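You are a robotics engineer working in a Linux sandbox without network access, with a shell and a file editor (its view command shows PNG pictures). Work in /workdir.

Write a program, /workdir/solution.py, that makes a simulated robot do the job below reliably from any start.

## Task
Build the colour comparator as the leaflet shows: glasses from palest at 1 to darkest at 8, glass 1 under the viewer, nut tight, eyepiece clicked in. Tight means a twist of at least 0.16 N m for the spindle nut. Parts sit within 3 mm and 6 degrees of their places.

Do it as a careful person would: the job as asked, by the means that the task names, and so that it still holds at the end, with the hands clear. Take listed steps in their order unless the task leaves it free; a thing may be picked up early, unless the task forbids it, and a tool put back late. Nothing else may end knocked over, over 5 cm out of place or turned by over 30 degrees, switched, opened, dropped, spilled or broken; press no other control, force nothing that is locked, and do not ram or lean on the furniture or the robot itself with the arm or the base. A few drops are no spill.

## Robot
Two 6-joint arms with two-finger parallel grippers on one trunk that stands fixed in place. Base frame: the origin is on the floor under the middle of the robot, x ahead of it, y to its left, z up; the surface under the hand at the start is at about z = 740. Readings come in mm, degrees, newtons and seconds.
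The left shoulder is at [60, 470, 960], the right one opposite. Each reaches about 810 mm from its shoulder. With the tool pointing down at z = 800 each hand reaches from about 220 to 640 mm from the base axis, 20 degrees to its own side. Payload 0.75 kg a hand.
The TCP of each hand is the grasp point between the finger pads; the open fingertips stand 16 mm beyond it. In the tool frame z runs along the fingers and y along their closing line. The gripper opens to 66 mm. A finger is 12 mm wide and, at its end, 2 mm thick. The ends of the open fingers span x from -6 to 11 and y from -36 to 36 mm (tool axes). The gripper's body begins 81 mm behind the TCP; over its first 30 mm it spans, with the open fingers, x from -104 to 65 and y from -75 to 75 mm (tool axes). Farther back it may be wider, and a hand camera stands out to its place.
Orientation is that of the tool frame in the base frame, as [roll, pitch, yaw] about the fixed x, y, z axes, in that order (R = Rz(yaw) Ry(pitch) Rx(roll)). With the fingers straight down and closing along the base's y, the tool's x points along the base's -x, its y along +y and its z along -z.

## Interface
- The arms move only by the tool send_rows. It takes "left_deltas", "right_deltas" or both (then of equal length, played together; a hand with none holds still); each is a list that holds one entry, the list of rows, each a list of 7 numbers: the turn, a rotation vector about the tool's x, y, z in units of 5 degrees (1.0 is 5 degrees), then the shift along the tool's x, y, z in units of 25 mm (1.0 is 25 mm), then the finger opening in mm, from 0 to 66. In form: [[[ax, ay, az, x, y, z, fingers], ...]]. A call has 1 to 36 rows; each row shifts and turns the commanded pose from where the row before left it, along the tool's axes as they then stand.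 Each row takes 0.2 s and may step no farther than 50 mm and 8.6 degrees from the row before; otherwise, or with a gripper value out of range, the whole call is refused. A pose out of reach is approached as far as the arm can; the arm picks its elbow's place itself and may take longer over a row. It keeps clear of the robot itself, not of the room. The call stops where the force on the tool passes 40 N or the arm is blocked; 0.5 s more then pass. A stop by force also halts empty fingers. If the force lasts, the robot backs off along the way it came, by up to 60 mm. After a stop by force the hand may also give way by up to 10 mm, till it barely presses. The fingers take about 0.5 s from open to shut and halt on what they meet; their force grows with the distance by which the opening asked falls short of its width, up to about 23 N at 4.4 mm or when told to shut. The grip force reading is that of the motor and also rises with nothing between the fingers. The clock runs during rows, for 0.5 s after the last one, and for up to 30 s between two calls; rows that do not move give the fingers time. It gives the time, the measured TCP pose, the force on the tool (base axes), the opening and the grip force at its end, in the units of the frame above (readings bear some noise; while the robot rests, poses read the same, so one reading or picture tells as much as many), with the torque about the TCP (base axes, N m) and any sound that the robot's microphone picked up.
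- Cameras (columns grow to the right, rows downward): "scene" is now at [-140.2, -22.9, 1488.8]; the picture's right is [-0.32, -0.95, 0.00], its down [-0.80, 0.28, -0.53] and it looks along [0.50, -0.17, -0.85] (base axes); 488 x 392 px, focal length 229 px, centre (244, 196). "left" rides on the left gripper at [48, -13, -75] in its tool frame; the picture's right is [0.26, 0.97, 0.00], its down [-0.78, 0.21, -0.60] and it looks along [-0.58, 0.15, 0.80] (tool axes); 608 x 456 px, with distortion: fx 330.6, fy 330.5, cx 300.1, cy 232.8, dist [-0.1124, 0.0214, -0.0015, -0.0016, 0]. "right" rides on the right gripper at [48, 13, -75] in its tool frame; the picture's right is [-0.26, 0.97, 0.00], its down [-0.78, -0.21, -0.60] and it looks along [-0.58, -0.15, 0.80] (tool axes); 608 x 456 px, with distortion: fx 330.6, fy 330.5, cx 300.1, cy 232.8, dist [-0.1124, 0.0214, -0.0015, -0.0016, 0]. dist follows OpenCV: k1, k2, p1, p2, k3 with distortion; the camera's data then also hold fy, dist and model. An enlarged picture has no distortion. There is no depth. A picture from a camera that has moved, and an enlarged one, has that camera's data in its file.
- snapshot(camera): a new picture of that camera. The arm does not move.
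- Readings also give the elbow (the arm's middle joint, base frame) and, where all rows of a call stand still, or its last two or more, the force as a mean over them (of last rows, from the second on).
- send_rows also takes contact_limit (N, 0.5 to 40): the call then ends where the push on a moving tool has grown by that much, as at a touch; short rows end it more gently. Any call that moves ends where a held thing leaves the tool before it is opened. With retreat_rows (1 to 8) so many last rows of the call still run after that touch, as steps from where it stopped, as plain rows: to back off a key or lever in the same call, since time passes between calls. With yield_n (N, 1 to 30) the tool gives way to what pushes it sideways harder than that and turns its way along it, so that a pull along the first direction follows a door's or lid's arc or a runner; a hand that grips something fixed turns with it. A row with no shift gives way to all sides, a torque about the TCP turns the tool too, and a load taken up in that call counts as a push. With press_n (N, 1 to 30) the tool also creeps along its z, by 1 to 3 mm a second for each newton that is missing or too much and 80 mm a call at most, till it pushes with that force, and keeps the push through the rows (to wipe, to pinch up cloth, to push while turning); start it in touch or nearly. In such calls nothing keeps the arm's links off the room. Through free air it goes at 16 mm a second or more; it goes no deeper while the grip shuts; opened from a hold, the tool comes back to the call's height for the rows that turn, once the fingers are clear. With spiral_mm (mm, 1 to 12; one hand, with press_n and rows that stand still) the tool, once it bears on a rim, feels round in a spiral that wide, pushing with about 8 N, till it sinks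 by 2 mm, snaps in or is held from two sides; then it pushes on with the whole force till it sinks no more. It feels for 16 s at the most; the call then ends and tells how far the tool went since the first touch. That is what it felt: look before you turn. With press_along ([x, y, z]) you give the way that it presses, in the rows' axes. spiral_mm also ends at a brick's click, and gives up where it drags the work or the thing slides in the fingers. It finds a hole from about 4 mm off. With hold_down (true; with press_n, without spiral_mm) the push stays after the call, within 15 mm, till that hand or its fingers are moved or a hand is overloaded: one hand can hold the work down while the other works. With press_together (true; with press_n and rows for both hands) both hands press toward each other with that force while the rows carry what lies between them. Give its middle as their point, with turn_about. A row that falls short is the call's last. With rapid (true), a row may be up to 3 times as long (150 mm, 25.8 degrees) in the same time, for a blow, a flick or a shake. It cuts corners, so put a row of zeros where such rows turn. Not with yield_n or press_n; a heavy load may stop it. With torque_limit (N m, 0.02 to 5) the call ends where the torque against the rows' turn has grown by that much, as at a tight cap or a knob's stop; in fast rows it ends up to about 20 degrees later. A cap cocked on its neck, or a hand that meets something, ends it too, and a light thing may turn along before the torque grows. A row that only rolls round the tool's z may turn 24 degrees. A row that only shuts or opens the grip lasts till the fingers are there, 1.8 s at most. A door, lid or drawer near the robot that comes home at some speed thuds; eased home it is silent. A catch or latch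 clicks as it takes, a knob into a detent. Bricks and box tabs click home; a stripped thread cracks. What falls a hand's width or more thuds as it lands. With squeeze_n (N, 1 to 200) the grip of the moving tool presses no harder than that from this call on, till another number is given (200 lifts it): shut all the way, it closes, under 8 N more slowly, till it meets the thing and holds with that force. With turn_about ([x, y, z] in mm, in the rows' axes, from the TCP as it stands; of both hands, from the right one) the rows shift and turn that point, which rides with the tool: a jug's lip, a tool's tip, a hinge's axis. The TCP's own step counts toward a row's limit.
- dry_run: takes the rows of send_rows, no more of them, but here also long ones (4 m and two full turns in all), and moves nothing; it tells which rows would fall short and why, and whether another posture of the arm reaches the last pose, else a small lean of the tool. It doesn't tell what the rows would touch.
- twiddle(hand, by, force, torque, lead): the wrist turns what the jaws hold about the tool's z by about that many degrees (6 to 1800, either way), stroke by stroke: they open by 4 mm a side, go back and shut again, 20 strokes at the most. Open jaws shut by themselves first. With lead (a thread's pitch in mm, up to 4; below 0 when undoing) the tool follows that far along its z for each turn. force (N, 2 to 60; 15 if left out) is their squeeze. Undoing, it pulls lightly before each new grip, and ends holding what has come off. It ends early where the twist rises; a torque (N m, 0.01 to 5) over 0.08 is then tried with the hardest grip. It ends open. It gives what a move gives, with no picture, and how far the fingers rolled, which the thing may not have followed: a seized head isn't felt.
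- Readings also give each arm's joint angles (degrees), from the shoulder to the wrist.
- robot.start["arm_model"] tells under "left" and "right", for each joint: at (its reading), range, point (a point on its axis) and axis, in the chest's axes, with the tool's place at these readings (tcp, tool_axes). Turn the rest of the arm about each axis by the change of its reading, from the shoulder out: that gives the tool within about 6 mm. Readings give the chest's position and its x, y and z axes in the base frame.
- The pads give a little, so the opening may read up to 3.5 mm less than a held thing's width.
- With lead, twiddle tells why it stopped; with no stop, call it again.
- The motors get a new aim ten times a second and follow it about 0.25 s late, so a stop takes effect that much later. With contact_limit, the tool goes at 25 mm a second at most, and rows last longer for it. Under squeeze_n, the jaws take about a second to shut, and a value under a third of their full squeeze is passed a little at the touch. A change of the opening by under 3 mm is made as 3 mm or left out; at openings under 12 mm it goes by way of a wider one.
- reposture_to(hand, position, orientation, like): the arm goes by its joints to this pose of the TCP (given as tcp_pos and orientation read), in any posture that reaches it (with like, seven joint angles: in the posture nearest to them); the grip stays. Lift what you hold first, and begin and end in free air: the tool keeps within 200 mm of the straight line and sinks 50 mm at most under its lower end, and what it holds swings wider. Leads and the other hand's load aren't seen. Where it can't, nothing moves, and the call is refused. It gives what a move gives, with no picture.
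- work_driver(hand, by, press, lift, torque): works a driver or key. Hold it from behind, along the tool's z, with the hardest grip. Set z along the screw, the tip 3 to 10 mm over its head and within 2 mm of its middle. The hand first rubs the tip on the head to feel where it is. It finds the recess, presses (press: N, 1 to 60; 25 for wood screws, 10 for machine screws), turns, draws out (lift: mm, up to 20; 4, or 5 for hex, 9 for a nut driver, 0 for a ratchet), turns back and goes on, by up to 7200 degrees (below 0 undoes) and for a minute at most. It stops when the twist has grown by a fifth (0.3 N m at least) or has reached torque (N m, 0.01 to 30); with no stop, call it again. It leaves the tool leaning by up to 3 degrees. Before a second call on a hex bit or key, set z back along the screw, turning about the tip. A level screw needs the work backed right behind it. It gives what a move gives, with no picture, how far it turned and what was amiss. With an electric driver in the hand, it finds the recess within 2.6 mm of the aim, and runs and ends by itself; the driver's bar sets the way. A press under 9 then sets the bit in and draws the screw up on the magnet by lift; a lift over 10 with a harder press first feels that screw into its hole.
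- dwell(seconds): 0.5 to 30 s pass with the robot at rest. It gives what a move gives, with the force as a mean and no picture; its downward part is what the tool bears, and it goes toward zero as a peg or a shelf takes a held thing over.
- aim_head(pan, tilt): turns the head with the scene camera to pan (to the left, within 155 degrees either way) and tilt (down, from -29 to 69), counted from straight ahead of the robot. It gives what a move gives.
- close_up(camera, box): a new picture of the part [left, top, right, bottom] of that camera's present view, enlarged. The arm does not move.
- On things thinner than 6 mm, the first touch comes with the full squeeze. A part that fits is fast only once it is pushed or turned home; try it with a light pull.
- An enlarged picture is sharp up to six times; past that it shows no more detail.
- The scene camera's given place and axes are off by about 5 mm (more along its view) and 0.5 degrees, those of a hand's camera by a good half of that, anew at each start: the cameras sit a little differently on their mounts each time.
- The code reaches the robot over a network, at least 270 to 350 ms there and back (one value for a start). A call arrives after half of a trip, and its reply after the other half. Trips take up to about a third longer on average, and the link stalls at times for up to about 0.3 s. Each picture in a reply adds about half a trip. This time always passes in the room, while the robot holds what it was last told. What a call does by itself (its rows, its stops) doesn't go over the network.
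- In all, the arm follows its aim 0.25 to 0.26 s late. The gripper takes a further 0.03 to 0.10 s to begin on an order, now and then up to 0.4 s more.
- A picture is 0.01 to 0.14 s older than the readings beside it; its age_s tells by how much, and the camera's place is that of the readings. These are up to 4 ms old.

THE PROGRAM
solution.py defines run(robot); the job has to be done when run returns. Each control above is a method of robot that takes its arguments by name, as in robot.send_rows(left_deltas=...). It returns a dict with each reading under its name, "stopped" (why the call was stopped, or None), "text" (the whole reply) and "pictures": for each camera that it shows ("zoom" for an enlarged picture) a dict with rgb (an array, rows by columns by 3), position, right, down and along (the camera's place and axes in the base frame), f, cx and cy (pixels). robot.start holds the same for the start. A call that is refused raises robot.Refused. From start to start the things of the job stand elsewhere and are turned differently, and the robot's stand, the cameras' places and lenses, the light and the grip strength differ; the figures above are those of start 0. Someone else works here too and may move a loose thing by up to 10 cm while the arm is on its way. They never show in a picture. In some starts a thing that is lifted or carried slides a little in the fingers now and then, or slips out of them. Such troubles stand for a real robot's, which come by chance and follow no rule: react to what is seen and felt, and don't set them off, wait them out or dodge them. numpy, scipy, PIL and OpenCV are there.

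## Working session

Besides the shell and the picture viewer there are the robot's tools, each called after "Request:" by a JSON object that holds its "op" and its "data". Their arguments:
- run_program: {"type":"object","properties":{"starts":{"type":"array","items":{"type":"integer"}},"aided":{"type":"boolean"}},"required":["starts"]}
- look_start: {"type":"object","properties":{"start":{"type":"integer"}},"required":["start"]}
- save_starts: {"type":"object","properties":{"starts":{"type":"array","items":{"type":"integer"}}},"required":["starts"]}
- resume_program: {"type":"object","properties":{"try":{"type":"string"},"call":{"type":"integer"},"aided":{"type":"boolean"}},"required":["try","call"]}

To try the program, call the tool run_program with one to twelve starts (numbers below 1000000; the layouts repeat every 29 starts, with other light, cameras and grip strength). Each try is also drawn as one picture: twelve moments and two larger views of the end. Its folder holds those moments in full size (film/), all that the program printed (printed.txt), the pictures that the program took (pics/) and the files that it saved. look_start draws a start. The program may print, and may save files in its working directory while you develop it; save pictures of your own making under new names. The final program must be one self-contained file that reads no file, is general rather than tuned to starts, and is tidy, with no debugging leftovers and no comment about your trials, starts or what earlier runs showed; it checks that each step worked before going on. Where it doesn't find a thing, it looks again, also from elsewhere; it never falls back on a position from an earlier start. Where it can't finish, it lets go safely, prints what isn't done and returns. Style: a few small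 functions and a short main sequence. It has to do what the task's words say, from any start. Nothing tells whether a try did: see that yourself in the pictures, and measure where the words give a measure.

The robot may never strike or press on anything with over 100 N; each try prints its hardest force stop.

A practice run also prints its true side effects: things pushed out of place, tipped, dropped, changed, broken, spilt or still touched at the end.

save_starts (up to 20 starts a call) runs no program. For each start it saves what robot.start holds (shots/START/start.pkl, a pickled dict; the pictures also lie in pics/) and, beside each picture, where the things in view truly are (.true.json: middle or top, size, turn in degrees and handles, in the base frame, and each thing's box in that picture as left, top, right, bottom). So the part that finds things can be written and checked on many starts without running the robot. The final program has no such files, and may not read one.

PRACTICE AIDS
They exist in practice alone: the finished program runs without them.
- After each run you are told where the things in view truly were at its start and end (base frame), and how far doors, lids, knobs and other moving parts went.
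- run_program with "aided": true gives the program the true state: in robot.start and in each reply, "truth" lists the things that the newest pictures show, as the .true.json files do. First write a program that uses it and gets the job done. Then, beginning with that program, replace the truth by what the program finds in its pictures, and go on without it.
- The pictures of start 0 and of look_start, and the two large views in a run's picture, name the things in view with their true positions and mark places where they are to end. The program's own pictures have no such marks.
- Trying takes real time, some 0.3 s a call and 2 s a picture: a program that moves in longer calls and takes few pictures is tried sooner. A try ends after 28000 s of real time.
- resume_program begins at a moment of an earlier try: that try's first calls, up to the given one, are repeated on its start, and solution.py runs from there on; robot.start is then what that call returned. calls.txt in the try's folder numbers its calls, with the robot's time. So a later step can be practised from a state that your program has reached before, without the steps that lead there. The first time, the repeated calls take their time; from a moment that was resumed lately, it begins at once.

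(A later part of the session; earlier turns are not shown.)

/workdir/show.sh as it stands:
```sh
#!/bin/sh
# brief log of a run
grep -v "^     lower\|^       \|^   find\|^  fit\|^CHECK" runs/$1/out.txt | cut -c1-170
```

```bash
cd /workdir && ls | head -80 && ./show.sh 044_start28 2>/dev/null | tail -80
```

```text
__pycache__
an_c.py
an_j.py
an_j2.py
an_j3.py
an_k.py
an_l.py
an_s.py
build.py
calls.py
calls2.py
dev.py
dev2.py
devmount.py
dims.py
exp_drop.py
exp_nut.py
g_base.py
g_finger.py
g_parts.py
geo.py
lint.py
mock.py
montage.py
out.txt
pics
plantest.py
res.py
runs
shots
show.sh
simarm.py
solution.py
src
start0
sv.py
svtest.py
tmp
vis.py
  stroke [ 0.17 -0.44  1.63] [1.3 2.1 2.5]
  stroke [2.26 1.04 8.7 ] [-7.3 -9.2 -2. ]
  stroke [2.24 0.12 3.87] [-0.7  0.8  1.5]
  stroke [1.92 0.14 3.22] [-14.  -16.2  -1.4]
   [636] send_rows STOPPED: stopped in row 5 (right hand): the torque grew by the amount asked; the commanded pose is now the measured one
  cinch [0.   0.29 0.28 0.27 0.04 0.03 0.08 0.1  0.17 0.22]
  seat nut [ 0.01  0.25 -0.23] tilt 0.8 yaw -0.0
   truth wheel [438.0, -36.0, 795.0] yaw 7.0 tilt 0 [785.0, 804.0]
   truth nut [437.0, -36.0, 828.0] yaw 172.0 tilt 0 [820.0, 835.0]
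STEP mount_cell clock 1151.5 call 650 real 1517 cpu 85
  glance []
  route cell right (24, 0) cost 1.1 + 0.6 None
DROP cell [ 289.46 -415.84  899.62]
TROUBLE test drop of cell
  route cell right (-24, 0) cost 0.5 + 1.5 None
  seat cell [ 1.76 -2.03  0.3 ] tilt 2.1 yaw -180.0
   truth cell [528.0, -27.0, 800.0] yaw -79.0 tilt 0 [763.0, 838.0]
STEP mount_shield clock 1242.9 call 706 real 1633 cpu 90
  glance []
  route shield right (24, 0) cost 0.6 + 2.6 None
DROP shield [ 360.05 -199.41  896.15]
TROUBLE test drop of shield
  route shield right (-24, 0) cost 0.5 + 3.5 None
  seat shield [-0.08  0.02 -0.25] tilt 0.1 yaw -160.0
   truth shield [528.0, -27.0, 810.0] yaw 101.0 tilt 0 [775.0, 845.0]
STEP mount_viewer clock 1335.9 call 765 real 1766 cpu 96
  glance [('eyepiece', 0.033)]
  route viewer right (0, 0) cost 0.1 + 6.6 (array([ 336., -350.,  740.]), 0)
  route viewer right (-24, 180) cost 0.6 + 1.7 None
  seat viewer [1.1  0.8  0.44] tilt 6.2 yaw -1.5
  seat viewer [0.68 0.68 0.35] tilt 5.7 yaw -1.1
  seat viewer [0.44 1.04 0.38] tilt 6.3 yaw -1.5
  seat viewer [1.77 0.48 0.77] tilt 4.9 yaw -0.9
   truth viewer [518.0, -27.0, 849.0] yaw 4.0 tilt 6 [830.0, 868.0]
STEP mount_eyepiece clock 1467.2 call 829 real 1966 cpu 116
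  glance []
  route eyepiece right (48, 0) cost 1.4 + 8.3 (array([ 330., -210.,  740.]), 0)
DROP eyepiece [ 300.79 -206.19  850.23]
   [842] HEARD thud
TROUBLE test drop of eyepiece
  route eyepiece right (-48, 0) cost 2.5 + 7.5 (array([ 296., -245.,  740.]), 0)
  route eyepiece right (24, 0) cost 0.9 + 0.6 None
TROUBLE the viewer is not where it was
  route eyepiece right (-24, 0) cost 0.6 + 1.5 None
  seat eyepiece [ 0.59 -0.56  0.79] tilt 1.1 yaw -110.0
   truth eyepiece [513.0, -27.0, 872.0] yaw -120.0 tilt 0 [851.0, 892.0]
STEP click clock 1657.5 call 942 real 2217 cpu 131
  press 8 [-1.2 -1.1 13.6] [1.51 1.35 0.86] thudthud
   [953] HEARD snap
  press 15 [-8.1 -8.4 22.9] [1.14 3.22 0.54] thudthudsnap
  seat eyepiece [ 0.53  0.25 -0.75] tilt 0.3 yaw -110.0
   truth eyepiece [512.0, -26.0, 871.0] yaw -118.0 tilt 0 [850.0, 891.0]
STEP square clock 1682.2 call 957 real 2249 cpu 133
  seat viewer [ 0.32  5.21 -1.04] tilt 0.2 yaw -3.3
  seat viewer [ 0.71  6.13 -1.  ] tilt 0.6 yaw -3.0
  seat viewer [-0.06  2.76 -0.67] tilt 0.8 yaw -2.6
TROUBLE the fingers have not shut on the viewer
TROUBLE the viewer does not sit right
  seat viewer [1.28 1.38 6.21] tilt 5.2 yaw 4.3
TROUBLE the viewer does not sit right
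  seat viewer [1.46 2.89 6.58] tilt 5.9 yaw 4.3
TROUBLE the viewer does not sit right
TROUBLE the viewer does not sit right
TROUBLE the right camera does not make out the base
Traceback (most recent call last):
  File "/workdir/dev2.py", line 42, in run
    try: f(rec)
  File "/workdir/exp_drop.py", line 21, in run
    dev2.hook(robot,13); vis.run(robot)
  File "/workdir/src/70_job.py", line 303, in run
    while steps and job.attempt(*steps[0][1:]):
  File "/workdir/dev2.py", line 66, in traced
    ok=attempt(self,once,*a)
  File "/workdir/src/70_job.py", line 23, in attempt
    step(*arguments)
    ~~~~^^^^^^^^^^^^
  File "/workdir/dev2.py", line 64, in once
    if self.setbacks>max_setbacks and step.__name__!='withdraw': raise Watchdog('too many setbacks')
dev2.Watchdog: too many setbacks
```

```bash
cd /workdir && wc -l src/* && cat src/70_job.py
```

```text
   12 src/00_head.py
  146 src/10_geometry.py
  148 src/15_parts.py
  185 src/20_arm.py
  147 src/30_view.py
   87 src/40_eye.py
  164 src/45_survey.py
  221 src/50_plan.py
  303 src/60_worker.py
  307 src/70_job.py
 1720 total


# ---------------------------------------------------------------- the job

class Job:
    """The parts, the two workers and the steps of the leaflet."""

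    def __init__(self, robot):
        self.robot, self.parts = robot, Kit()
        self.base, self.wheel = self.parts["base"], self.parts["wheel"]
        self.workers = [Worker(robot, side, self.parts) for side in ("right", "left")]
        self.head_error, self.glance, self.stale, self.setbacks = np.eye(4), None, True, 0

    def attempt(self, step, *arguments):
        """Does a step, and after trouble again from a safe state; tells whether it was done."""
        for again in range(8):
            try:
                for worker in self.workers * (again > 0):
                    worker.withdraw()
                if again in (3, 5) and self.glance:
                    self.refresh()
                    self.calibrate()
                step(*arguments)
                return True
            except (Trouble, self.robot.Refused, np.linalg.LinAlgError) as trouble:
                print(f"Trouble: {trouble}.")
                log("TROUBLE", trouble)
                self.stale, self.setbacks = True, self.setbacks + 1
        return False

    def park(self, but=None):
        for worker in self.workers:
            if worker is not but:
                worker.park()
        return but

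    def loose(self):
        return [part for part in self.parts.values() if part.anchor and not part.mounted]

    def scene(self, picture):
        return View(picture, self.head_error @ camera_pose(picture))

    def get_bearings(self):
        """Finds the base, and by it the errors of both arms and of the head's camera."""
        self.robot.aim_head(pan=(0, 8, -8)[self.setbacks % 3], tilt=50)
        self.base.pose = before = self.sight_base()
        self.calibrate()
        after = self.sight_base()
        if norm(gap(after, before)[[0, 1, 5]]) > 3:
            raise Trouble("the base has been moved")
        self.head_error = self.base.pose @ inverse(after)

    def sight_base(self):
        self.park()
        view = self.scene(overview(self.robot))
        found = Survey(view, []).find(self.base)
        if found is None:
            raise Trouble("the base is not to be seen")
        return view.fit(self.base.shape, found, variances(10, 10, 10, 0.4, 0.4, 1))[0]

    def nearest(self, part):
        return sorted(self.workers, key=lambda worker: norm(worker.arm.shoulder - part.pose[:3, 3]))

    def calibrate(self):
        self.base.level()
        for worker, doubt in zip(self.nearest(self.base), (8, 2)):
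            self.park(worker).calibrate(variances(doubt, doubt, 1, 0.3, 0.3, doubt / 4), np.roll(VANTAGES, self.setbacks, 0))

    def refresh(self):
        """Surveys the table anew if there was trouble, or if a glance shows that something is no longer in its place."""
        self.park()
        loose = self.loose()
        before, self.glance = self.glance, self.scene(self.robot.snapshot(camera="scene")["pictures"]["scene"])
        if self.stale or disturbed(before, self.glance, loose):
            picture = overview(self.robot)
            found = None if self.wheel.mounted else Survey(self.scene(picture), []).find(self.base)
            if found is not None and norm((found - self.base.pose)[:2, 3]) > 6:
                self.base.pose = found @ at(yaw=180 * (found[:3, 0] @ self.base.pose[:3, 0] < 0))
            survey = Survey(self.scene(picture), self.parts.bodies(*loose))
            if self.parts.table is None:
                self.parts.table = survey.table_outline()
            for part in survey.place(loose):
                if not (self.spot_on_seat(part) or self.spot_on_top(part, picture)):
                    self.seek(part)
            self.stale = False

    def spot_on_seat(self, part):
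        """Looks whether a part that was last over its seat has stayed there."""
        if part.pose is None or norm((part.pose - part.anchor.pose @ part.seat)[:2, 3]) > 20:
            return False
        part.mounted, part.place = True, part.seated(part.pose)
        worker = self.park(self.nearest(part)[0])
        worker.face(part.pose[:3, 3], 0, 10, 0)
        with contextlib.suppress(Trouble):
            worker.check_seat(part)
        return part.mounted

    def spot_on_top(self, part, picture):
        """Looks for a part on the flat tops of what is built; tells whether it is found there."""
        flats = [other for other in self.parts.values() if other.span > 50 and other not in self.loose()]
        survey, relief = Survey(self.scene(picture), self.parts.bodies(part, *flats)), Relief(self.parts.bodies(*self.loose()), 0)
        for flat in flats[::-1] * (part.span < 25):
            floor = apply(flat.pose, flat.shape.solids[0].corners)[:, 2].max()
            T = survey.find(part, floor)
            if T is not None and abs(relief.clearance(np.array([[*part.middle(T)[:2], floor]]))) < 2:
                part.found_at(T, floor)
                return True
        return False

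    def seek(self, part):
        """Looks for a part with the hands' cameras, first where it was last."""
        spots = [np.array([x, y, TABLE]) for y in range(-500, 501, 200) for x in (330, 540)]
        if part.pose is not None:
            part.level()
            spots = sorted([part.pose[:3, 3], *spots], key=lambda spot: norm(spot - part.pose[:3, 3]))
        for spot in spots:
            worker = self.park(self.workers[int(spot[1] > 0)])
            worker.face(spot, *VANTAGES[self.setbacks % 3])
            view = worker.eye.view(spot + [[-400, -400, 0], [400, 400, 0], [400, -400, 0], [-400, 400, 0]])
            fingers = [(solid, worker.arm.hand) for solid in finger_solids(worker.arm.width)]
            if not Survey(view, self.parts.bodies(part) + fingers).place([part], FOUND + 0.1):
                return
        if part.pose is None:
            raise Trouble(f"the {part.name} is not to be seen")

    def carry(self, room, grasp, hand, stop):
        """Picks the part up; gives the worker that holds it, or None if the part had to be put down on the way."""
        room.part.tries[grasp] += 1
        self.park(grasp.worker).pick(room.part, hand)
        if stop is None:
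            return grasp.worker
        grasp.worker.set_down(room, [stop, *room.free_places()])

    def move_aside(self, part, reserved):
        part.tries["aside"] += 1
        room = Room(self.parts, part, reserved=reserved)
        if not (leg := route(room, self.workers, {})):
            raise Trouble(f"the {part.name} cannot be moved aside")
        self.carry(room, *leg)
        part.tries["aside"] = 0

    def unblock(self, part, ends):
        """Moves aside a loose thing that keeps the hands from the part, or that lies where it has to pass between them."""
        leg = route(Room(self.parts, part, self.parts.bodies(*self.loose())), self.workers, ends)
        passing = leg and leg[2] is not None and Room(self.parts, part).picks(self.workers)
        spot = part.middle(leg[2] if passing else part.pose)

        def hindrance(other):
            freed = 0 if passing else len(Room(self.parts, part, self.parts.bodies(part, other)).picks(self.workers))
            return freed - 9 * other.tries["aside"] + (other.span - norm((other.pose[:3, 3] - spot)[:2])) / 50

        near = [other for other in self.loose() if other is not part and norm(other.pose[:3, 3] - spot) < 200]
        if not leg or not near:
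            raise Trouble(f"neither hand can bring the {part.name}")
        space = Solid(list(itertools.product((-150, 150), (-150, 150), (0, 50))))
        self.move_aside(max(near, key=hindrance), [(space, at(*spot))])

    def choose(self, part, options):
        """The worker and the hand's pose for the cheapest of these grasps; the other worker makes room."""
        grasp = min(options, key=lambda grasp: options[grasp][0], default=None)
        if grasp is None:
            raise Trouble(f"neither hand can get at the {part.name}")
        part.tries[grasp] += 1
        return self.park(grasp.worker), options[grasp][1]

    def place_base(self):
        """Pulls the base by its spindle to where the arms can work on it, after clearing its way."""
        base = self.base
        for k in range(12):
            self.refresh()
            shift, obstacles = best_tow(self.parts, self.workers, 2 if k else 4)
            if obstacles:
                self.move_aside(obstacles[0], [(Solid(1.6 * base.shape.solids[0].corners), T) for T in towed(base, shift)])
            elif shift.any():
                self.tow(shift / np.ceil(norm(shift) / 65))
            else:
                return

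    def tow(self, shift):
        """Pulls the base a short way, or till the spindle's collar creeps out of the fingers."""
        base, room = self.base, Room(self.parts, self.base, self.parts.bodies())
        worker, hand = self.choose(base, room.options(base.pose, grasps_of(base, self.workers), 5))
        worker.close_on(base, at(*-1.5 * unit(shift)) @ hand, base)
        base.pose, self.stale = towed(base, shift)[-1], True
        with contextlib.suppress(Trouble):
            worker.arm.move(at(*(shift + 12 * unit(shift))) @ worker.arm.hand, stride=12, rest=2, gain=0)
        worker.let_go()
        base.tries.clear()

    def bring(self, part):
        """Brings a part on to its seat, by way of other places if no one grasp will do; gives the worker, still gripping."""
        for _ in range(8):
            room = Room(self.parts, part)
            ends = room.options(part.anchor.pose @ part.seat, grasps_of(part, self.workers, seating=True), 5)
            if not ends:
                raise Trouble(f"neither hand can get at the seat of the {part.name}")
            if not (leg := route(room, self.workers, ends)):
                self.unblock(part, ends)
            elif worker := self.carry(room, *leg):
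                worker.insert(room)
                return worker
        raise Trouble(f"the {part.name} gets no nearer to its seat")

    def mount(self, part):
        self.refresh()
        if not part.checked:
            worker = self.bring(part)
            worker.let_go()
            worker.check_seat(part)

    def upright(self, part, roll):
        """The costs and the hands' poses of those workers that can grip the part from straight above."""
        hands = {Grasp(worker, 0, 0): worker.over(part, roll) for worker in self.workers}
        costs = {grasp: effort(grasp.worker.arm, hand, headroom(part)) for grasp, hand in hands.items()}
        return {grasp: (cost, hands[grasp]) for grasp, cost in costs.items() if cost < np.inf}

    def turn_wheel(self):
        """Turns the wheel by its hub till cup 1, which has the green tab, is over the filter."""
        wheel, numbered = self.wheel, self.parts["white"].mounted
        worker = self.nearest(wheel)[0]
        for k in range(5):
            self.park(worker).face(wheel.pose[:3, 3], 0, 10, (0, 60, -60)[(k + self.setbacks) % 3])
            worker.check_seat(wheel)
            numbered |= worker.read_tab(worker.view(wheel), wheel)
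            if not numbered:
                continue
            turn = yaw_of(wheel.place)
            if abs(turn) < 1.5:
                return
            worker, hand = self.choose(wheel, self.upright(wheel, -turn / 2))
            worker.close_on(wheel, hand, wheel)
            turn, wheel.place = yaw_of(wheel.place), wheel.seat
            worker.arm.roll_to(worker.arm.aim[5] + turn)
            worker.let_go()
        raise Trouble("the wheel does not come to cup 1")

    def tighten(self):
        """Screws the nut down stroke by stroke, and then tight."""
        nut = self.parts["nut"]
        self.refresh()
        worker, hand = self.choose(nut, self.upright(nut, -STROKE))
        worker.close_on(nut, hand, self.base)
        arm = worker.arm
        for _ in range(14):
            if (not arm.roll_to(STROKE, torque_limit=0.1) or arm.twist > 0.2) and arm.cinch():
                break
            nut.place = at(z=max(-1, NUT_DOWN - nut.place[2, 3])) @ nut.place
            worker.grip_anew(nut)
        else:
            raise Trouble("the nut does not come tight")
        worker.let_go()
        nut.place = nut.seat = at(-40, 0, NUT_DOWN)
        worker.check_seat(nut)

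    def click(self):
        """Presses on the eyepiece's rim with the fingertips till it is heard to snap home."""
        eyepiece = self.parts["eyepiece"]
        if any("snap" in worker.arm.heard for worker in self.workers):
            return
        room, grasps = Room(self.parts, eyepiece), grasps_of(eyepiece, self.workers)
        top = at(z=eyepiece.height - eyepiece.grip) @ eyepiece.pose
        worker, hand = self.choose(eyepiece, room.options(top, [grasp for grasp in grasps if abs(grasp.lean) <= 36]))
        arm, grasp, arm.opening = worker.arm, inverse(eyepiece.pose) @ hand, 22
        worker.hover(eyepiece.anchor, lambda: at(z=26) @ eyepiece.pose @ grasp)
        worker.close_in(eyepiece.pose @ grasp, [16, 9, 4], 2)
        arm.lower(eyepiece.pose @ grasp, [1, -1])
        for newtons in (8, 15, 21, 26, 30):
            if "snap" not in arm.heard:
                arm.bear(newtons)
                log("  press", newtons, arm.force, gap(arm.hand, eyepiece.pose @ grasp)[:3], arm.heard)
        worker.let_go()
        worker.check_seat(eyepiece)
        if "snap" not in arm.heard:
            raise Trouble("the eyepiece has not clicked")

    def square(self):
        """Sets the viewer straight by a pinch of its free end, for it can swing a little about its post."""
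        viewer = self.parts["viewer"]
        worker = self.nearest(viewer)[0]
        for k in range(4):
            self.park(worker).face(viewer.pose[:3, 3], 0, 10, (0, 60, -60)[(k + self.setbacks) % 3])
            worker.check_seat(viewer)
            if abs(yaw_of(viewer.place)) < 2 + 0.3 * k:
                return
            viewer.place = viewer.seat
            room = Room(self.parts, viewer)
            worker, hand = self.choose(viewer, room.options(viewer.pose @ at(-30), grasps_of(viewer, self.workers), 5))
            worker.close_on(viewer, hand, self.base)
            worker.let_go()
        raise Trouble("the viewer does not come straight")


def run(robot):
    job = Job(robot)
    steps = [("finding the base", job.get_bearings), ("placing the base", job.place_base)]
    after = {"wheel": ("finding cup 1", job.turn_wheel), "black": ("glass 1 under the viewer", job.turn_wheel),
             "nut": ("nut tight", job.tighten), "eyepiece": ("eyepiece clicked in", job.click)}
    for name, part in list(job.parts.items())[1:]:
        steps.append((name + " glass" * (name in GLASSES), job.mount, part))
        if name in after:
            steps.append(after[name])
    steps.append(("viewer set straight", job.square))
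    while steps and job.attempt(*steps[0][1:]):
        steps.pop(0)
    for worker in job.workers:
        job.attempt(worker.withdraw)
    print("Not done: " + ", ".join(step[0] for step in steps) if steps else "The colour comparator is built.")
```

```bash
cd /workdir && cat src/60_worker.py
```

```text
# ---------------------------------------------------------------- looking, taking and putting

STROKE = 135  # how far the last joint rolls to either side when it screws
VANTAGES = [(0, 35, 0), (35, 30, 70), (-35, 30, -70), (0, 15, 140), (0, 55, 20)]  # swing, lean and spin of the hand


class Worker:
    """An arm with its camera, and the part which it holds."""

    def __init__(self, robot, side, parts):
        self.parts, self.arm = parts, Arm(robot, side)
        self.eye = Eye(robot, self.arm)
        self.home = pose(DOWN, [330, 520 * np.sign(self.arm.shoulder[1]), 1000])
        self.held, self.hold = None, None

    def fly(self, goal):
        """Goes to the goal or over it, no higher than is needed to pass over all that may lie between."""
        arm, relief = self.arm, Relief(self.parts.bodies(self.held), 14, least=66)
        points = hand_points(66)
        if self.held:
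            points = np.vstack([points, apply(self.hold, self.held.corners)])
        way = [arm.hand] + [forward(arm.shoulder, joints) for joints in arm.line(arm.hand, goal, 15)]
        level = 24 + max(T[2, 3] - relief.clearance(apply(T, points)) for T in way)
        if level > arm.hand[2, 3] + 8:
            arm.move(at(z=level - arm.hand[2, 3]) @ arm.hand, stride=20)
        arm.move(at(z=max(0, level - goal[2, 3])) @ goal, rest=2)

    def travel(self, goal):
        self.fly(goal)
        if norm(gap(goal, self.arm.hand)[:2]) > 25:
            raise Trouble(f"the {self.arm.side} hand did not get to its place")
        if self.arm.hand[2, 3] > goal[2, 3] + 8:
            self.arm.move(goal, stride=18)

    def park(self):
        if norm((self.home - self.arm.hand)[:3, 3]) > 50:
            self.arm.opening = 66
            self.fly(self.home)

    def face(self, point, swing, lean, spin):
        """Brings the camera to where it sees the point, as nearly in that way as the arm allows."""
        arm = self.arm
        bearing = np.degrees(np.arctan2(*(point - arm.shoulder)[1::-1]))
        hands = [at(*point, bearing + swing) @ pose(turn_by([0, -angle, 0]) @ DOWN) @ at(yaw=spin) @ at(60, 0, -170)
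                 for angle in sorted(range(-10, 61, 5), key=lambda angle: abs(angle - lean))]
        hands = [hand for hand in hands if arm.strain(hand) < 2 and arm.off_body(apply(hand, hand_points(66)))]
        if hands:
            arm.opening = 66
            self.fly(hands[0])

    def view(self, *parts):
        if self.held:
            self.held.pose = self.arm.hand @ self.hold
        return self.eye.view(np.vstack([apply(part.pose, part.shape.points) for part in parts]))

    def screened(self, view, part):
        """The view, with all that may hide the part; the cover's disc is clear."""
        hand = view.camera @ inverse(self.eye.mount)
        near = [body for body in self.parts.bodies(part, self.held) if norm((body[1] - part.pose)[:2, 3]) < 100 + 2 * part.span]
        view.screens = near + [(solid, hand) for solid in finger_solids(self.arm.width)]
        if self.held and self.held is not part:
            view.screens += self.held.bodies(hand @ self.hold)[self.held.name == "cover":]
        return view

    def calibrate(self, doubt, vantages):
        """Learns the errors of the arm and of its camera from several views of the base."""
        base = self.parts["base"]
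        self.eye.restart()
        for vantage in vantages:
            self.face(apply(base.pose, [0, 0, 34]), *vantage)
            if self.eye.find_fingertips():
                break
        else:
            raise Trouble(f"the {self.arm.side} camera does not make out its fingers")
        self.eye.attend(base, doubt)
        seen = 0
        for vantage in vantages:
            self.face(apply(base.pose, [0, 0, 34]), *vantage)
            seen += self.eye.observe(self.screened(self.view(base), base))
        if seen < len(vantages) - 1:
            raise Trouble(f"the {self.arm.side} camera does not make out the base")

    def locate(self, part, view=None):
        """Measures where the part is, as this arm has to reach for it."""
        part.level()
        view = self.screened(view or self.view(part), part)
        if turned_over(view, part):
            part.pose = part.twin(part.pose)
            raise Trouble(f"the {part.name} lies the other way round")
        self.eye.attend(part, variances(4, 4, 0.8, 0.3, 0.3, part.play))
        if not self.eye.observe(view):
            raise Trouble(f"the {part.name} is not where it was")
        if part.name == "wheel" and part.mounted:
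            self.read_tab(view, part)

    def read_tab(self, view, wheel):
        """Numbers the wheel's cups by its green tab; tells whether that was seen."""
        cup = tabbed_cup(view, wheel.pose)
        wheel.pose = wheel.pose @ at(yaw=-45 * (cup or 0))
        return cup is not None

    def peek(self, part, hand):
        """Locates the part from beside that pose of the hand, where what the hand holds hides the least of it."""
        def merit(beside):
            view = self.screened(View(self.eye.lens, beside @ self.eye.mount), part)
            reachable = self.arm.off_body(apply(beside, hand_points(66)))
            return min(len(view.outline(part.shape, part.pose)[0]), 140) * reachable - 30 * self.arm.strain(beside)

        steps = [np.r_[turn_by([0, 0, yaw]) @ [far, 0, 25], 0, 0, spin]
                 for spin in (0, 50, -50) for far in (80, 130, 180) for yaw in range(0, 360, 45)]
        self.fly(max((nudged(hand, step) for step in steps), key=merit))
        self.locate(part)

    def hover(self, part, goal):
        """Goes to the hand pose that the function goal gives, which depends on where the part is."""
        hidden = self.held and self.held.name in ("wheel", "viewer")
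        if hidden:
            self.peek(part, goal())
        self.travel(goal())
        for _ in range(3):
            if self.held and not self.regard():
                raise Trouble(f"the {self.held.name} is not in the fingers")
            if hidden:
                self.eye.observe(self.screened(self.view(part), part))
            else:
                self.locate(part)
            miss = gap(goal(), self.arm.hand)
            if norm(miss[:2]) < 7 and miss[2] < 7 and norm(miss[3:]) < 6:
                return
            if norm(miss[:3]) > 45 or norm(miss[3:]) > 20:
                raise Trouble(f"the {part.name} stands otherwise than was thought")
            self.arm.move(at(z=4) @ goal(), stride=15)

    def close_in(self, goal, heights, tolerance):
        """Comes down by these heights, and once more from above if the hand ends too far to the side."""
        for _ in range(3):
            self.arm.lower(goal, heights)
            if norm(gap(goal, self.arm.hand)[:2]) < tolerance:
                return
            self.arm.move(at(z=heights[0] + 12) @ goal, stride=15)
        raise Trouble(f"the {self.arm.side} hand does not settle over its place")

    def close_on(self, part, hand, guide):
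        """Shuts the fingers on the part with the hand in that pose, as it is found by a look at the guide."""
        arm, rise = self.arm, headroom(part)
        grasp, arm.opening = inverse(guide.pose) @ hand, opening_for(part)
        self.hover(guide, lambda: at(z=rise) @ guide.pose @ grasp)
        self.close_in(guide.pose @ grasp, [rise - 8, rise - 18], 2.7)
        arm.lower(guide.pose @ grasp, [8, 3, 0.3])
        if norm(gap(guide.pose @ grasp, arm.hand)[:3]) > 5:
            raise Trouble(f"the fingers do not get down round the {part.name}")
        arm.grip(0)
        if not self.holds(part):
            raise Trouble(f"the fingers have not shut on the {part.name}")

    def holds(self, part):
        return -4.5 < self.arm.width - 2 * part.radius < 3

    def regard(self):
        """Measures how the held part sits in the fingers; tells whether it is there."""
        arm, part, pads = self.arm, self.held, at(2.8, 0, 14)
        view = self.screened(self.view(part), part)
        H = slopes(lambda step: arm.hand @ pads @ nudged(np.eye(4), step) @ inverse(pads) @ self.hold, np.zeros(6))
        T, share, _ = view.fit(part.shape, part.pose, H @ variances(1.2, 0.4, 1, 0.6, 1.5, 1.5) @ H.T)
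        if share < 0.8:
            slid = view.fit(part.shape, part.pose, H @ variances(4, 0.5, 4, 1, 8, 3) @ H.T + variances([0] * 5, part.play - 3))
            T, share = slid[:2] if slid[1] > share + 0.05 else (T, share)
        if share > FOUND:
            self.hold = inverse(arm.hand) @ T
        return share > FOUND and self.holds(part)

    def pick(self, part, hand):
        self.close_on(part, hand, part.anchor if part.mounted else part)
        self.held, self.hold, part.mounted, part.floor = part, inverse(self.arm.hand) @ part.pose, False, TABLE
        self.hold[1, 3] -= apply(self.hold, [0, 0, part.grip])[1]

    def let_go(self):
        """Lets up, opens the fingers and draws them off upward."""
        arm = self.arm
        if self.held:
            self.held.pose, self.held = arm.hand @ self.hold, None
        arm.bear(0)
        arm.grip(min(66, max(arm.opening, arm.width + 12)))
        arm.move(at(z=32) @ arm.hand, stride=15)

    def turn_for(self, room, place, slack):
        """The place, turned about its axis as suits the hand that holds the part; None if it cannot be reached."""
        hand = room.best_hand(self.arm, place, inverse(self.hold), slack)[1]
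        return None if hand is None else hand @ self.hold

    def set_down(self, room, places):
        """Stands the held part on the first of these places on the table that the hand can reach."""
        place = next((T for T in (self.turn_for(room, place, 3) for place in places) if T is not None), None)
        if place is None:
            raise Trouble(f"there is no place to put the {self.held.name} down")
        self.travel(at(z=22) @ place @ inverse(self.hold))
        self.regard()
        self.arm.lower(place @ inverse(self.hold), [12, 5, 1.5, 0])
        self.let_go()

    def sink(self, goal, doubt=0):
        """Pushes the held part down to the goal, whose height is in that much doubt, and rocks it where it catches."""
        for radius in (0, 1.2, 2.2, 3):
            if radius:
                self.arm.wiggle(radius)
            self.arm.lower(goal, [3, 0.5, -1.5] if radius == 0 else [-1.5])
            if gap(self.arm.hand, goal)[2] < 1.5:
                return
        if gap(self.arm.hand, goal)[2] > doubt:
            raise Trouble(f"the {self.held.name} does not go in")

    def insert(self, room):
        """Lowers the held part on to its seat."""
        part = self.held
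        place = self.turn_for(room, part.anchor.pose @ part.seat, 8)
        if place is None:
            raise Trouble(f"the {part.name} cannot be brought to its seat as it is held")
        seat = part.seated(place)

        def above(height):
            return at(z=height) @ part.anchor.pose @ seat @ inverse(self.hold)

        self.hover(part.anchor, lambda: above(part.depth + 20))
        self.close_in(above(part.depth), [12, 8, 5, 2.5], 1.8)
        self.arm.lower(above(part.depth), [0.5])
        if part.depth > 8:
            self.sink(above(part.depth - 5.5))
        if part.depth > 20:
            self.sink(above(part.depth - 11))
            self.arm.move(above(7), stride=6)
        if part.name == "nut":
            self.start_thread()
        else:
            self.sink(above(0), min(0.4 * part.depth, 3.5))
        self.held, part.mounted, part.place = None, True, seat

    def start_thread(self):
        """Feels the nut on to the spindle and gives it a first turn, so that it stays there."""
        arm = self.arm
        if any(arm.caught() for _ in range(3)):
            arm.bear(5)
            log("  pressed", arm.hand[:3, 3], arm.force)
            arm.roll_to(STROKE, torque_limit=0.2)
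            log("  rolled", arm.hand[:3, 3], arm.force, arm.twist)
            if arm.caught():
                return
            arm.roll_to(-STROKE)
        raise Trouble("the nut does not take on the spindle")

    def over(self, part, roll):
        """The hand's pose for gripping the part from straight above, with the last joint at that angle."""
        hand = part.pose @ grasp_of(part, 0)
        return hand @ at(yaw=roll - backward(self.arm.shoulder, hand)[5])

    def grip_anew(self, nut):
        """Opens the fingers, rolls them back round the nut and shuts them on it again."""
        arm = self.arm
        arm.grip(37)
        arm.roll_to(-STROKE)
        goal = self.over(nut, -STROKE)
        miss = gap(goal, arm.hand)
        log("  stroke", miss[:3], arm.force)
        if norm(miss[:2]) > 2.5 or miss[2] > 3:
            arm.move(at(z=12) @ goal, stride=15)
        arm.lower(goal, [7, 3, 0.5])
        arm.grip(0)
        if not self.holds(nut):
            raise Trouble("the fingers have not shut on the nut")

    def check_seat(self, part):
        """Makes sure by a picture of both that the part sits on its anchor; in doubt it looks again from elsewhere."""
        place, located, part.checked = None, False, False
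        for vantage in [None, *VANTAGES[:3]]:
            if vantage:
                self.face(part.pose[:3, 3], *vantage)
            view = self.view(part, part.anchor)
            with contextlib.suppress(Trouble):
                self.locate(part.anchor, view)
                located = True
                T, share, _ = self.screened(view, part).fit(part.shape, part.pose, variances(1.5, 1.5, 3, 2.5, 2.5, part.play))
                if share > FOUND:
                    place = inverse(part.anchor.pose) @ T
                    miss = inverse(part.seat) @ place
                    log("  seat", part.name, miss[:3, 3], "tilt %.1f yaw %.1f" % (tilt_of(miss), yaw_of(place)))
                    if norm(miss[:2, 3]) < 3.6 and -4 < miss[2, 3] < 2.5 and tilt_of(miss) < 5:
                        part.place, part.checked = part.seated(T), True
                        return
        if located:
            part.place, part.mounted = (part.pose, False) if place is None else (place, True)
        raise Trouble(f"the {part.name} does not sit right")

    def withdraw(self):
        """Stands what the fingers hold on a free place and goes home with them open."""
        if self.held and self.holds(self.held):
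            room, askew = Room(self.parts, self.held), self.held.grounded(DOWN @ self.hold[:3, :3], TABLE + 4)
            places = sorted(room.free_places(), key=lambda place: room.best_hand(self.arm, place, inverse(self.hold))[0]
                            + norm((place - self.arm.hand)[:2, 3]) / 200)
            self.set_down(room, places + [at(*place[:2, 3]) @ askew for place in places])
        elif self.held or self.arm.hand[2, 3] < TABLE + 200:
            self.let_go()
        self.park()
```

```bash
cd /workdir && cat src/15_parts.py src/20_arm.py
```

```text
# ---------------------------------------------------------------- the parts, in millimetres from the middle of their foot

TABLE = 740
GLASSES = ["white", "cream", "yellow", "gold", "orange", "red", "brown", "black"]
NUT_DOWN = 80  # the height of the tight nut on the base
CUPS = [at(yaw=-45 * k) @ at(42, 0, 4.85) for k in range(8)]


def base_shape():
    shape = Shape().block((-105, 105), (-66, 66), (0, 34))
    shape.drum(12, 34, 44, -40, rims=[1]).drum(4, 44, 87, -40, rims=[]).ring(2.8, 88, -40)
    shape.drum(4, 34, 102.5, 88, rims=[]).ring(2.5, 104, 88)
    return shape.ring(16.2, 34, 2).ring(17.2, 34, 52)


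def wheel_shape():
    shape = Shape().drum(58, 0, 4, rims=[1], sides=False).drum(12, 4, 19, rims=[1]).ring(4.4, 19)
    for cup in CUPS:
        shape.drum(13.55, 4, 10.6, *cup[:2, 3], rims=[1], sides=False).ring(7.5, 4.85, *cup[:2, 3], mouth=(9.5, 9.4))
    return shape


def cover_shape():
    return Shape().drum(56, 0, 2, rims=[1], sides=False).drum(13.1, 4.7, 14.3).ring(56, 0.1)


def round_shapes():
    return {"filter": Shape().drum(15, 0, 13, bevel=0.8),
            "nut": Shape().drum(13.65, 3.7, 15).drum(8.6, 0, 3.7, sides=False, rims=[0]).ring(4.85, 15),
            "cell": Shape().drum(16.3, 0, 68.5, rims=[0]).drum(16.5, 68.5, 73.5).ring(15, 75),
            "shield": Shape().drum(20.45, 0.6, 69.2).ring(17, 69).ring(17, 1, mouth=(16.6, 69)),
            "eyepiece": Shape().drum(10.9, 0.6, 10.6, rims=[0]).drum(13.8, 10.6, 32.8, rims=[0]).drum(15, 32.8, 41),
            **{name: Shape().drum(10, 0, 14, bevel=0.8) for name in GLASSES}}


# By part: half its width where it is gripped and the fingertips' height there; what it sits on, where, and how deep.
FITTING = {"base": (12, 37, None, None, 0),
           "filter": (15, 5.5, "base", at(2, 0, 30), 4),
           "wheel": (12, 8, "base", at(-40, 0, 44), 44),
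           **{name: (10, 6.5, "wheel", cup, 5.75) for name, cup in zip(GLASSES, CUPS)},
           "cover": (13, 6, "base", at(-40, 0, 64), 24),
           "nut": (14, 5.5, "base", at(-40, 0, 87), 2),
           "cell": (16.5, 58, "base", at(52, 0, 22.7), 11.3),
           "shield": (20.5, 52, "base", at(52, 0, 34.7), 63),
           "viewer": (26, 11, "base", at(42.5, 0, 95), 9.7),
           "eyepiece": (14, 19, "viewer", at(-6.5, 0, 15.4), 10.6)}


class Part:
    """A part and its pose; once it is mounted, it keeps its place on its anchor."""

    def __init__(self, name, shape, parts):
        self.name, self.shape = name, shape
        self.radius, self.grip, anchor, self.seat, self.depth = FITTING[name]
        self.anchor, self.mounted, self.checked, self.place, self.floor = parts.get(anchor), False, False, None, TABLE
        self.corners = np.vstack([np.zeros(3), *(solid.corners for solid in shape.solids)])
        self.height, self.span = float(self.corners[:, 2].max()), float(norm(self.corners[:, :2], axis=1).max())
        self.tries, self.play = collections.Counter(), 9 if name == "wheel" else 3
        self.spins = np.array([at(-40 * (name == "base"), yaw=yaw) for yaw in range(0, 360, 360 if name == "viewer" else 10)])

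    @property
    def pose(self):
        return self.anchor.pose @ self.place if self.mounted else self.place

    @pose.setter
    def pose(self, T):
        if self.mounted:
            self.place = self.place @ at(yaw=yaw_of(inverse(self.pose) @ T))
            self.anchor.pose = T @ inverse(self.place)
        else:
            self.place = T

    def seated(self, T):
        """The place on its anchor which the part has when it sits on its seat, turned as in T."""
        return self.seat @ at(yaw=yaw_of(inverse(self.anchor.pose @ self.seat) @ T))

    def middle(self, T):
        return apply(T, [0, 0, self.height / 2])

    def grounded(self, turn, floor):
        """The pose of the part, so turned, when it rests on a floor with its middle over the origin."""
        T = pose(turn) @ at(z=-self.height / 2)
        return at(z=floor - apply(T, self.corners)[:, 2].min()) @ T

    def resting(self, yaw=0, tilt=0, floor=TABLE):
        return self.grounded(turn_by([0, 0, yaw]) @ turn_by([0, tilt, 0]), floor)

    def settled(self, T):
        """The nearest pose to T in which the part stands, lies or stands on its head."""
        tipped = (0, 88, 180)[round(tilt_of(T) / 90)] - tilt_of(T)
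        turn = turn_by(tipped * unit(np.cross([0, 0, 1], T[:3, 2]))) @ T[:3, :3]
        return at(*self.middle(T)[:2]) @ self.grounded(turn, self.floor)

    def twin(self, T):
        """The pose T, end for end."""
        return self.settled(T @ at(z=self.height) @ pose(turn_by([0, 180, 0])))

    def found_at(self, T, floor):
        """Takes up a pose seen from afar, which cannot tell the ends apart as well as an earlier look from near by."""
        old, self.floor = self.place, floor
        stayed = old is not None and norm(self.middle(T) - self.middle(old)) < 12
        self.place = self.twin(T) if stayed and T[:3, 2] @ old[:3, 2] < -0.7 else T

    def level(self):
        """Takes the part, or what carries it, to rest flat."""
        if self.mounted:
            self.anchor.level()
        else:
            self.place = self.settled(self.place)

    def bodies(self, T=None):
        return [(solid, self.pose if T is None else T) for solid in self.shape.solids]


class Kit(dict):
    """The parts by name, in the leaflet's order, and the outline of the table."""

    def __init__(self):
        viewer = Shape().block((-55.5, 55.5), (-25.8, 25.8), (0, 26)).ring(12.3, 26, -6.5).ring(11.2, 25.8, -6.5)
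        shapes = dict(round_shapes(), base=base_shape(), wheel=wheel_shape(), cover=cover_shape(), viewer=viewer)
        for name in FITTING:
            self[name] = Part(name, shapes[name], self)
        self.table = None

    def bodies(self, *but):
        return [body for part in self.values() if part.pose is not None and part not in but for body in part.bodies()]

    def margin(self, points):
        """How far the nearest of these points lies inside the table's edge."""
        return min(cv2.pointPolygonTest(self.table, point[:2].tolist(), True) for point in points)


def finger_solids(opening):
    """The two fingers in the tool frame."""
    sections = [(16, -2.2, 7.8, 0, 1.5), (-25, -15.1, 16.7, 3.2, 18.5), (-43, -21, 30, 4.5, 22), (-60, -25, 30, 5, 23)]
    return [Solid([(x, side * (opening / 2 + y), z) for z, *edges in pair for x in edges[:2] for y in edges[2:]])
            for side in (1, -1) for pair in itertools.pairwise(sections)]


def fingertip_shape(opening):
    shape = Shape()
    for side in (1, -1):
        corners = np.array([(-12, 2.4, -15), (-2.2, 0, 16), (7.8, 0, 16), (7.8, 1.45, 16), (14.5, 14.4, -15)])
        corners = (corners + [0, opening / 2, 0]) * [1, side, 1]
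        shape.line(*corners[:2]).line(*corners[1:3]).line(*corners[3:])
    return shape


# ---------------------------------------------------------------- the arms

DOWN = np.diag([-1.0, 1, -1])
AXES = np.eye(3)[[2, 1, 1, 2, 1, 2]]
LINKS = np.array([[0, 0, 0], [59.55, 0, 300], [0, 0, 0], [0, 0, 300], [0, 0, 0], [0, 0, 199.75]])
JOINT_RANGE = np.array([[-150, -60, 30, -110, 15, -165], [150, 66, 165, 110, 120, 165]])
SAG = np.array([0, -0.29, -0.06, 0, 0, 0])
FRICTION = np.array([0.09, 0.95, 0.3, 0.12, 0.12, 0.12])
STIFFNESS = np.array([np.inf, 3.5, 5, np.inf, np.inf, np.inf])


def forward(shoulder, joints):
    R, place = np.eye(3), np.array(shoulder, float)
    for axis, angle, link in zip(AXES, joints, LINKS):
        R = R @ turn_by(axis * angle)
        place = place + R @ link
    return pose(R, place)


def backward(shoulder, T):
    """The joint angles for one hand pose or for many; out of reach, the arm comes out all but stretched."""
    x, y, z = np.moveaxis(T[..., :3, 3] - LINKS[5, 2] * T[..., :3, 2] - shoulder, -1, 0)
    upper, fore, crank = norm(LINKS[1]), LINKS[3, 2], np.arctan2(LINKS[1, 0], LINKS[1, 2])
    bend = np.arccos(np.clip((x * x + y * y + z * z - upper ** 2 - fore ** 2) / (2 * upper * fore), -1, 0.98))
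    lift = np.arctan2(np.hypot(x, y), z) - np.arctan2(fore * np.sin(bend), upper + fore * np.cos(bend))
    angles = np.stack([np.arctan2(y, x), lift + bend], -1)
    R = Rotation.from_euler("ZY", angles.reshape(-1, 2)).inv().as_matrix().reshape(*x.shape, 3, 3) @ T[..., :3, :3]
    wrist = np.arctan2(R[..., 1, 2], R[..., 0, 2]), np.arccos(R[..., 2, 2].clip(-1, 1)), np.arctan2(R[..., 2, 1], -R[..., 2, 0])
    return np.degrees(np.stack([np.arctan2(y, x), lift - crank, bend + crank, *wrist], -1))


def lead(joints, way):
    """How far the command has to be ahead of the joints for them to slide that way, or to rest where way is 0."""
    upper, fore = np.radians([joints[1], joints[1] + joints[2]])
    reach = LINKS[1, 0] * np.cos(upper) + LINKS[1, 2] * np.sin(upper) + LINKS[3, 2] * np.sin(fore)
    return (SAG + way * FRICTION) * [1, reach / 450, 1, 1, 1, 1]


class Trouble(Exception):
    """Something is not as it was expected."""


class Arm:
    """One arm, moved by its true pose: it allows for the joints' friction and for their errors of reading."""

    def __init__(self, robot, side):
        self.robot, self.side = robot, side
        model = robot.start["arm_model"][side]
        self.shoulder = np.array(model["point"][1]) + robot.start["chest position"]
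        self.opening, self.offsets, self.heard = 66, np.zeros(6), ""
        self.read(robot.start)
        self.aim, self.way = self.joints, np.zeros(6)

    def read(self, reply):
        turn = Rotation.from_euler("xyz", reply[self.side + "_orientation"], degrees=True).as_matrix()
        self.joints = backward(self.shoulder, pose(turn, reply[self.side + "_tcp_pos"]))
        self.width, self.force = reply[self.side + "_width"], np.array(reply[self.side + "_contact_force"])
        self.twist, self.heard = reply[self.side + "_moment"][2], self.heard + str(reply.get("heard", ""))
        return reply

    @property
    def hand(self):
        return forward(self.shoulder, self.joints + self.offsets)

    def strain(self, T):
        """How awkward hand poses are for the arm; infinite where they are out of its reach."""
        joints = backward(self.shoulder, T)
        room = np.minimum(joints - JOINT_RANGE[0], JOINT_RANGE[1] - joints)
        cost = np.maximum(0, 1 - room / [10, 10, 25, 30, 20, 90]) ** 2 @ [1, 1, 2.5, 1, 1.5, 1]
        return np.where(room.min(-1) > 0, cost + np.abs(joints[..., 5]) / 1000, np.inf)

    def off_body(self, points):
        return points[:, 0].min() > 165 and norm(points[:, :2] - self.shoulder[:2], axis=1).min() > 140

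    def send(self, aims, **options):
        """Plays joint aims as rows; gives the last reply."""
        aims = self.spaced(aims)
        for first in range(0, len(aims), 36):
            poses = [forward(self.shoulder, aim) for aim in [self.aim, *aims[first:first + 36]]]
            steps = [inverse(a) @ b for a, b in zip(poses, poses[1:])]
            rows = [[*(turn_of(step) / 5).tolist(), *(step[:3, 3] / 25).tolist(), self.opening] for step in steps]
            reply = self.read(self.robot.send_rows(**{self.side + "_deltas": [rows]}, **options))
            self.aim = aims[first:first + 36][-1]
            if reply["stopped"]:
                self.aim, self.way = self.joints, np.zeros(6)
                if "torque" not in reply["stopped"]:
                    raise Trouble(reply["stopped"])
                break
        return reply

    def follow(self, path, rest=0, gain=1.0):
        """Goes through true joint angles, each joint aimed ahead by its friction, and then rests for some rows.

        Of what the joints miss at the end, the share gain is made up for in later moves."""
        path, aims = np.array([self.joints, *(np.array(path) - self.offsets)]), []
        idle = np.ptp(path, axis=0) < [1e-6, 1e-6, 1e-6, -1, -1, -1]
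        for here, there in zip(path, path[1:]):
            way = np.where(np.abs(there - here) > 0.02, np.sign(there - here), self.way) * ~idle
            if way[1] != self.way[1]:
                aims.append(here + lead(here, way))
            aims.append(there + lead(there, way))
            self.way = way
        self.send(aims + aims[-1:] * rest)
        self.aim = self.aim + gain * np.clip(self.joints + lead(self.joints, self.way) - self.aim, -2, 2)

    def spaced(self, aims):
        """The same aims, with more between those that are too far apart for a row."""
        rows = []
        for a, b in zip([self.aim, *aims], aims):
            step = gap(forward(self.shoulder, b), forward(self.shoulder, a))
            rows += list(np.linspace(a, b, 2 + int(max(norm(step[:3]) / 45, norm(step[3:]) / 8, abs(b - a)[5] / 8)))[1:])
        return rows

    def line(self, start, goal, stride):
        """Joint angles along a straight line; the hand turns as the joints would take it."""
        a, b = backward(self.shoulder, start), backward(self.shoulder, goal)
        count = 1 + int(max(norm(goal[:3, 3] - start[:3, 3]) / stride, np.abs(b - a).max() / 7.5))
        return [backward(self.shoulder, pose(forward(self.shoulder, a + share * (b - a))[:3, :3],
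                                             start[:3, 3] + share * (goal - start)[:3, 3]))
                for share in np.arange(1, count + 1) / count]

    def move(self, *goals, stride=36, rest=1, gain=1.0):
        legs = zip([self.hand, *goals], goals)
        self.follow([joints for a, b in legs for joints in self.line(a, b, stride)], rest, gain)

    def lower(self, goal, heights):
        """Comes down on the goal by these heights. The shoulder never turns back, and the wrist does the fine aiming."""
        final, weights = backward(self.shoulder, goal), np.array([10, 10, 10, 1, 1, 1])
        for height in heights:
            joints, drop = self.joints + self.offsets, self.hand[2, 3] - goal[2, 3] - height
            if drop < 0.7:
                continue
            joints = np.where((np.abs(final - joints) > [0.25, 999, 0.35, 999, 999, 999]) & (height > 4), final, joints)
            J = weights[:, None] * slopes(lambda q: forward(self.shoulder, q), joints) * [0, 1, 0, 1, 1, 1]
            step = np.linalg.lstsq(J, weights * gap(at(z=height) @ goal, forward(self.shoulder, joints)), rcond=None)[0]
            self.follow([joints + step], gain=0.5)
            log("     lower", height, gap(self.hand, at(z=height) @ goal), self.force)

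    def swayed(self, spots):
        """The aims that take the fingertips aside to these spots with the wrist alone, and back."""
        J = slopes(lambda q: forward(self.shoulder, q), self.joints + self.offsets)[:2, 3:5]
        return [self.aim + np.r_[0, 0, 0, np.linalg.lstsq(J, spot, rcond=0.2)[0], 0] for spot in [*spots, (0, 0)]]

    def wiggle(self, radius):
        self.send(self.swayed(radius * np.array([np.cos(a), np.sin(a)]) for a in np.radians(np.arange(0, 361, 40))))

    def caught(self):
        """Touches down, lets up and tugs to all sides; tells whether something holds the fingertips back."""
        self.bear(4)
        self.bear(0)
        ends = []
        for aim in self.swayed([(5, 0), (-5, 0), (0, 5), (0, -5)]):
            self.send([aim, aim])
            ends.append(self.hand[:2, 3])
        log("  tug %.1f %.1f" % (norm(ends[0] - ends[1]), norm(ends[2] - ends[3])), self.hand[:3, 3])
        return min(norm(ends[0] - ends[1]), norm(ends[2] - ends[3])) < 3

    def roll_to(self, angle, **options):
        """Turns the last joint alone; tells whether it went all the way."""
        return not self.send([np.r_[self.aim[:5], angle]], **options)["stopped"]

    def cinch(self):
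        """Twists on in small steps and lets up again; tells whether the twist got well beyond what the nut needs."""
        twists = [0]
        while len(twists) < 10 and min(twists[-2:]) < 0.29:
            self.roll_to(self.aim[5] + 2.5)
            twists.append(self.twist)
        log("  cinch", np.round(twists, 2))
        self.roll_to(self.aim[5] - 4 * self.twist)
        return np.mean(sorted(twists)[-2:]) > 0.23

    def bear(self, newtons):
        """Bears straight down with about that force, or lets up."""
        wrist = slopes(lambda q: forward(self.shoulder, q) @ at(*-LINKS[5]), self.joints)[:3]
        tip = slopes(lambda q: forward(self.shoulder, q), self.joints + self.offsets)[:3]
        self.aim = self.aim + (self.joints - np.degrees(self.force @ wrist) / 1000 / STIFFNESS - self.aim) * [0, 1, 1, 0, 0, 0]
        self.way = np.array([0, 1, 1, 0, 0, 0]) * (newtons > 0)
        load = lead(self.joints, self.way) - np.degrees(newtons * tip[2]) / 1000 / STIFFNESS
        self.send(list(np.linspace(self.aim, self.joints + load, 3 + newtons // 6)[1:]))

    def grip(self, opening):
        self.opening = float(opening)
        self.send([self.aim])
```

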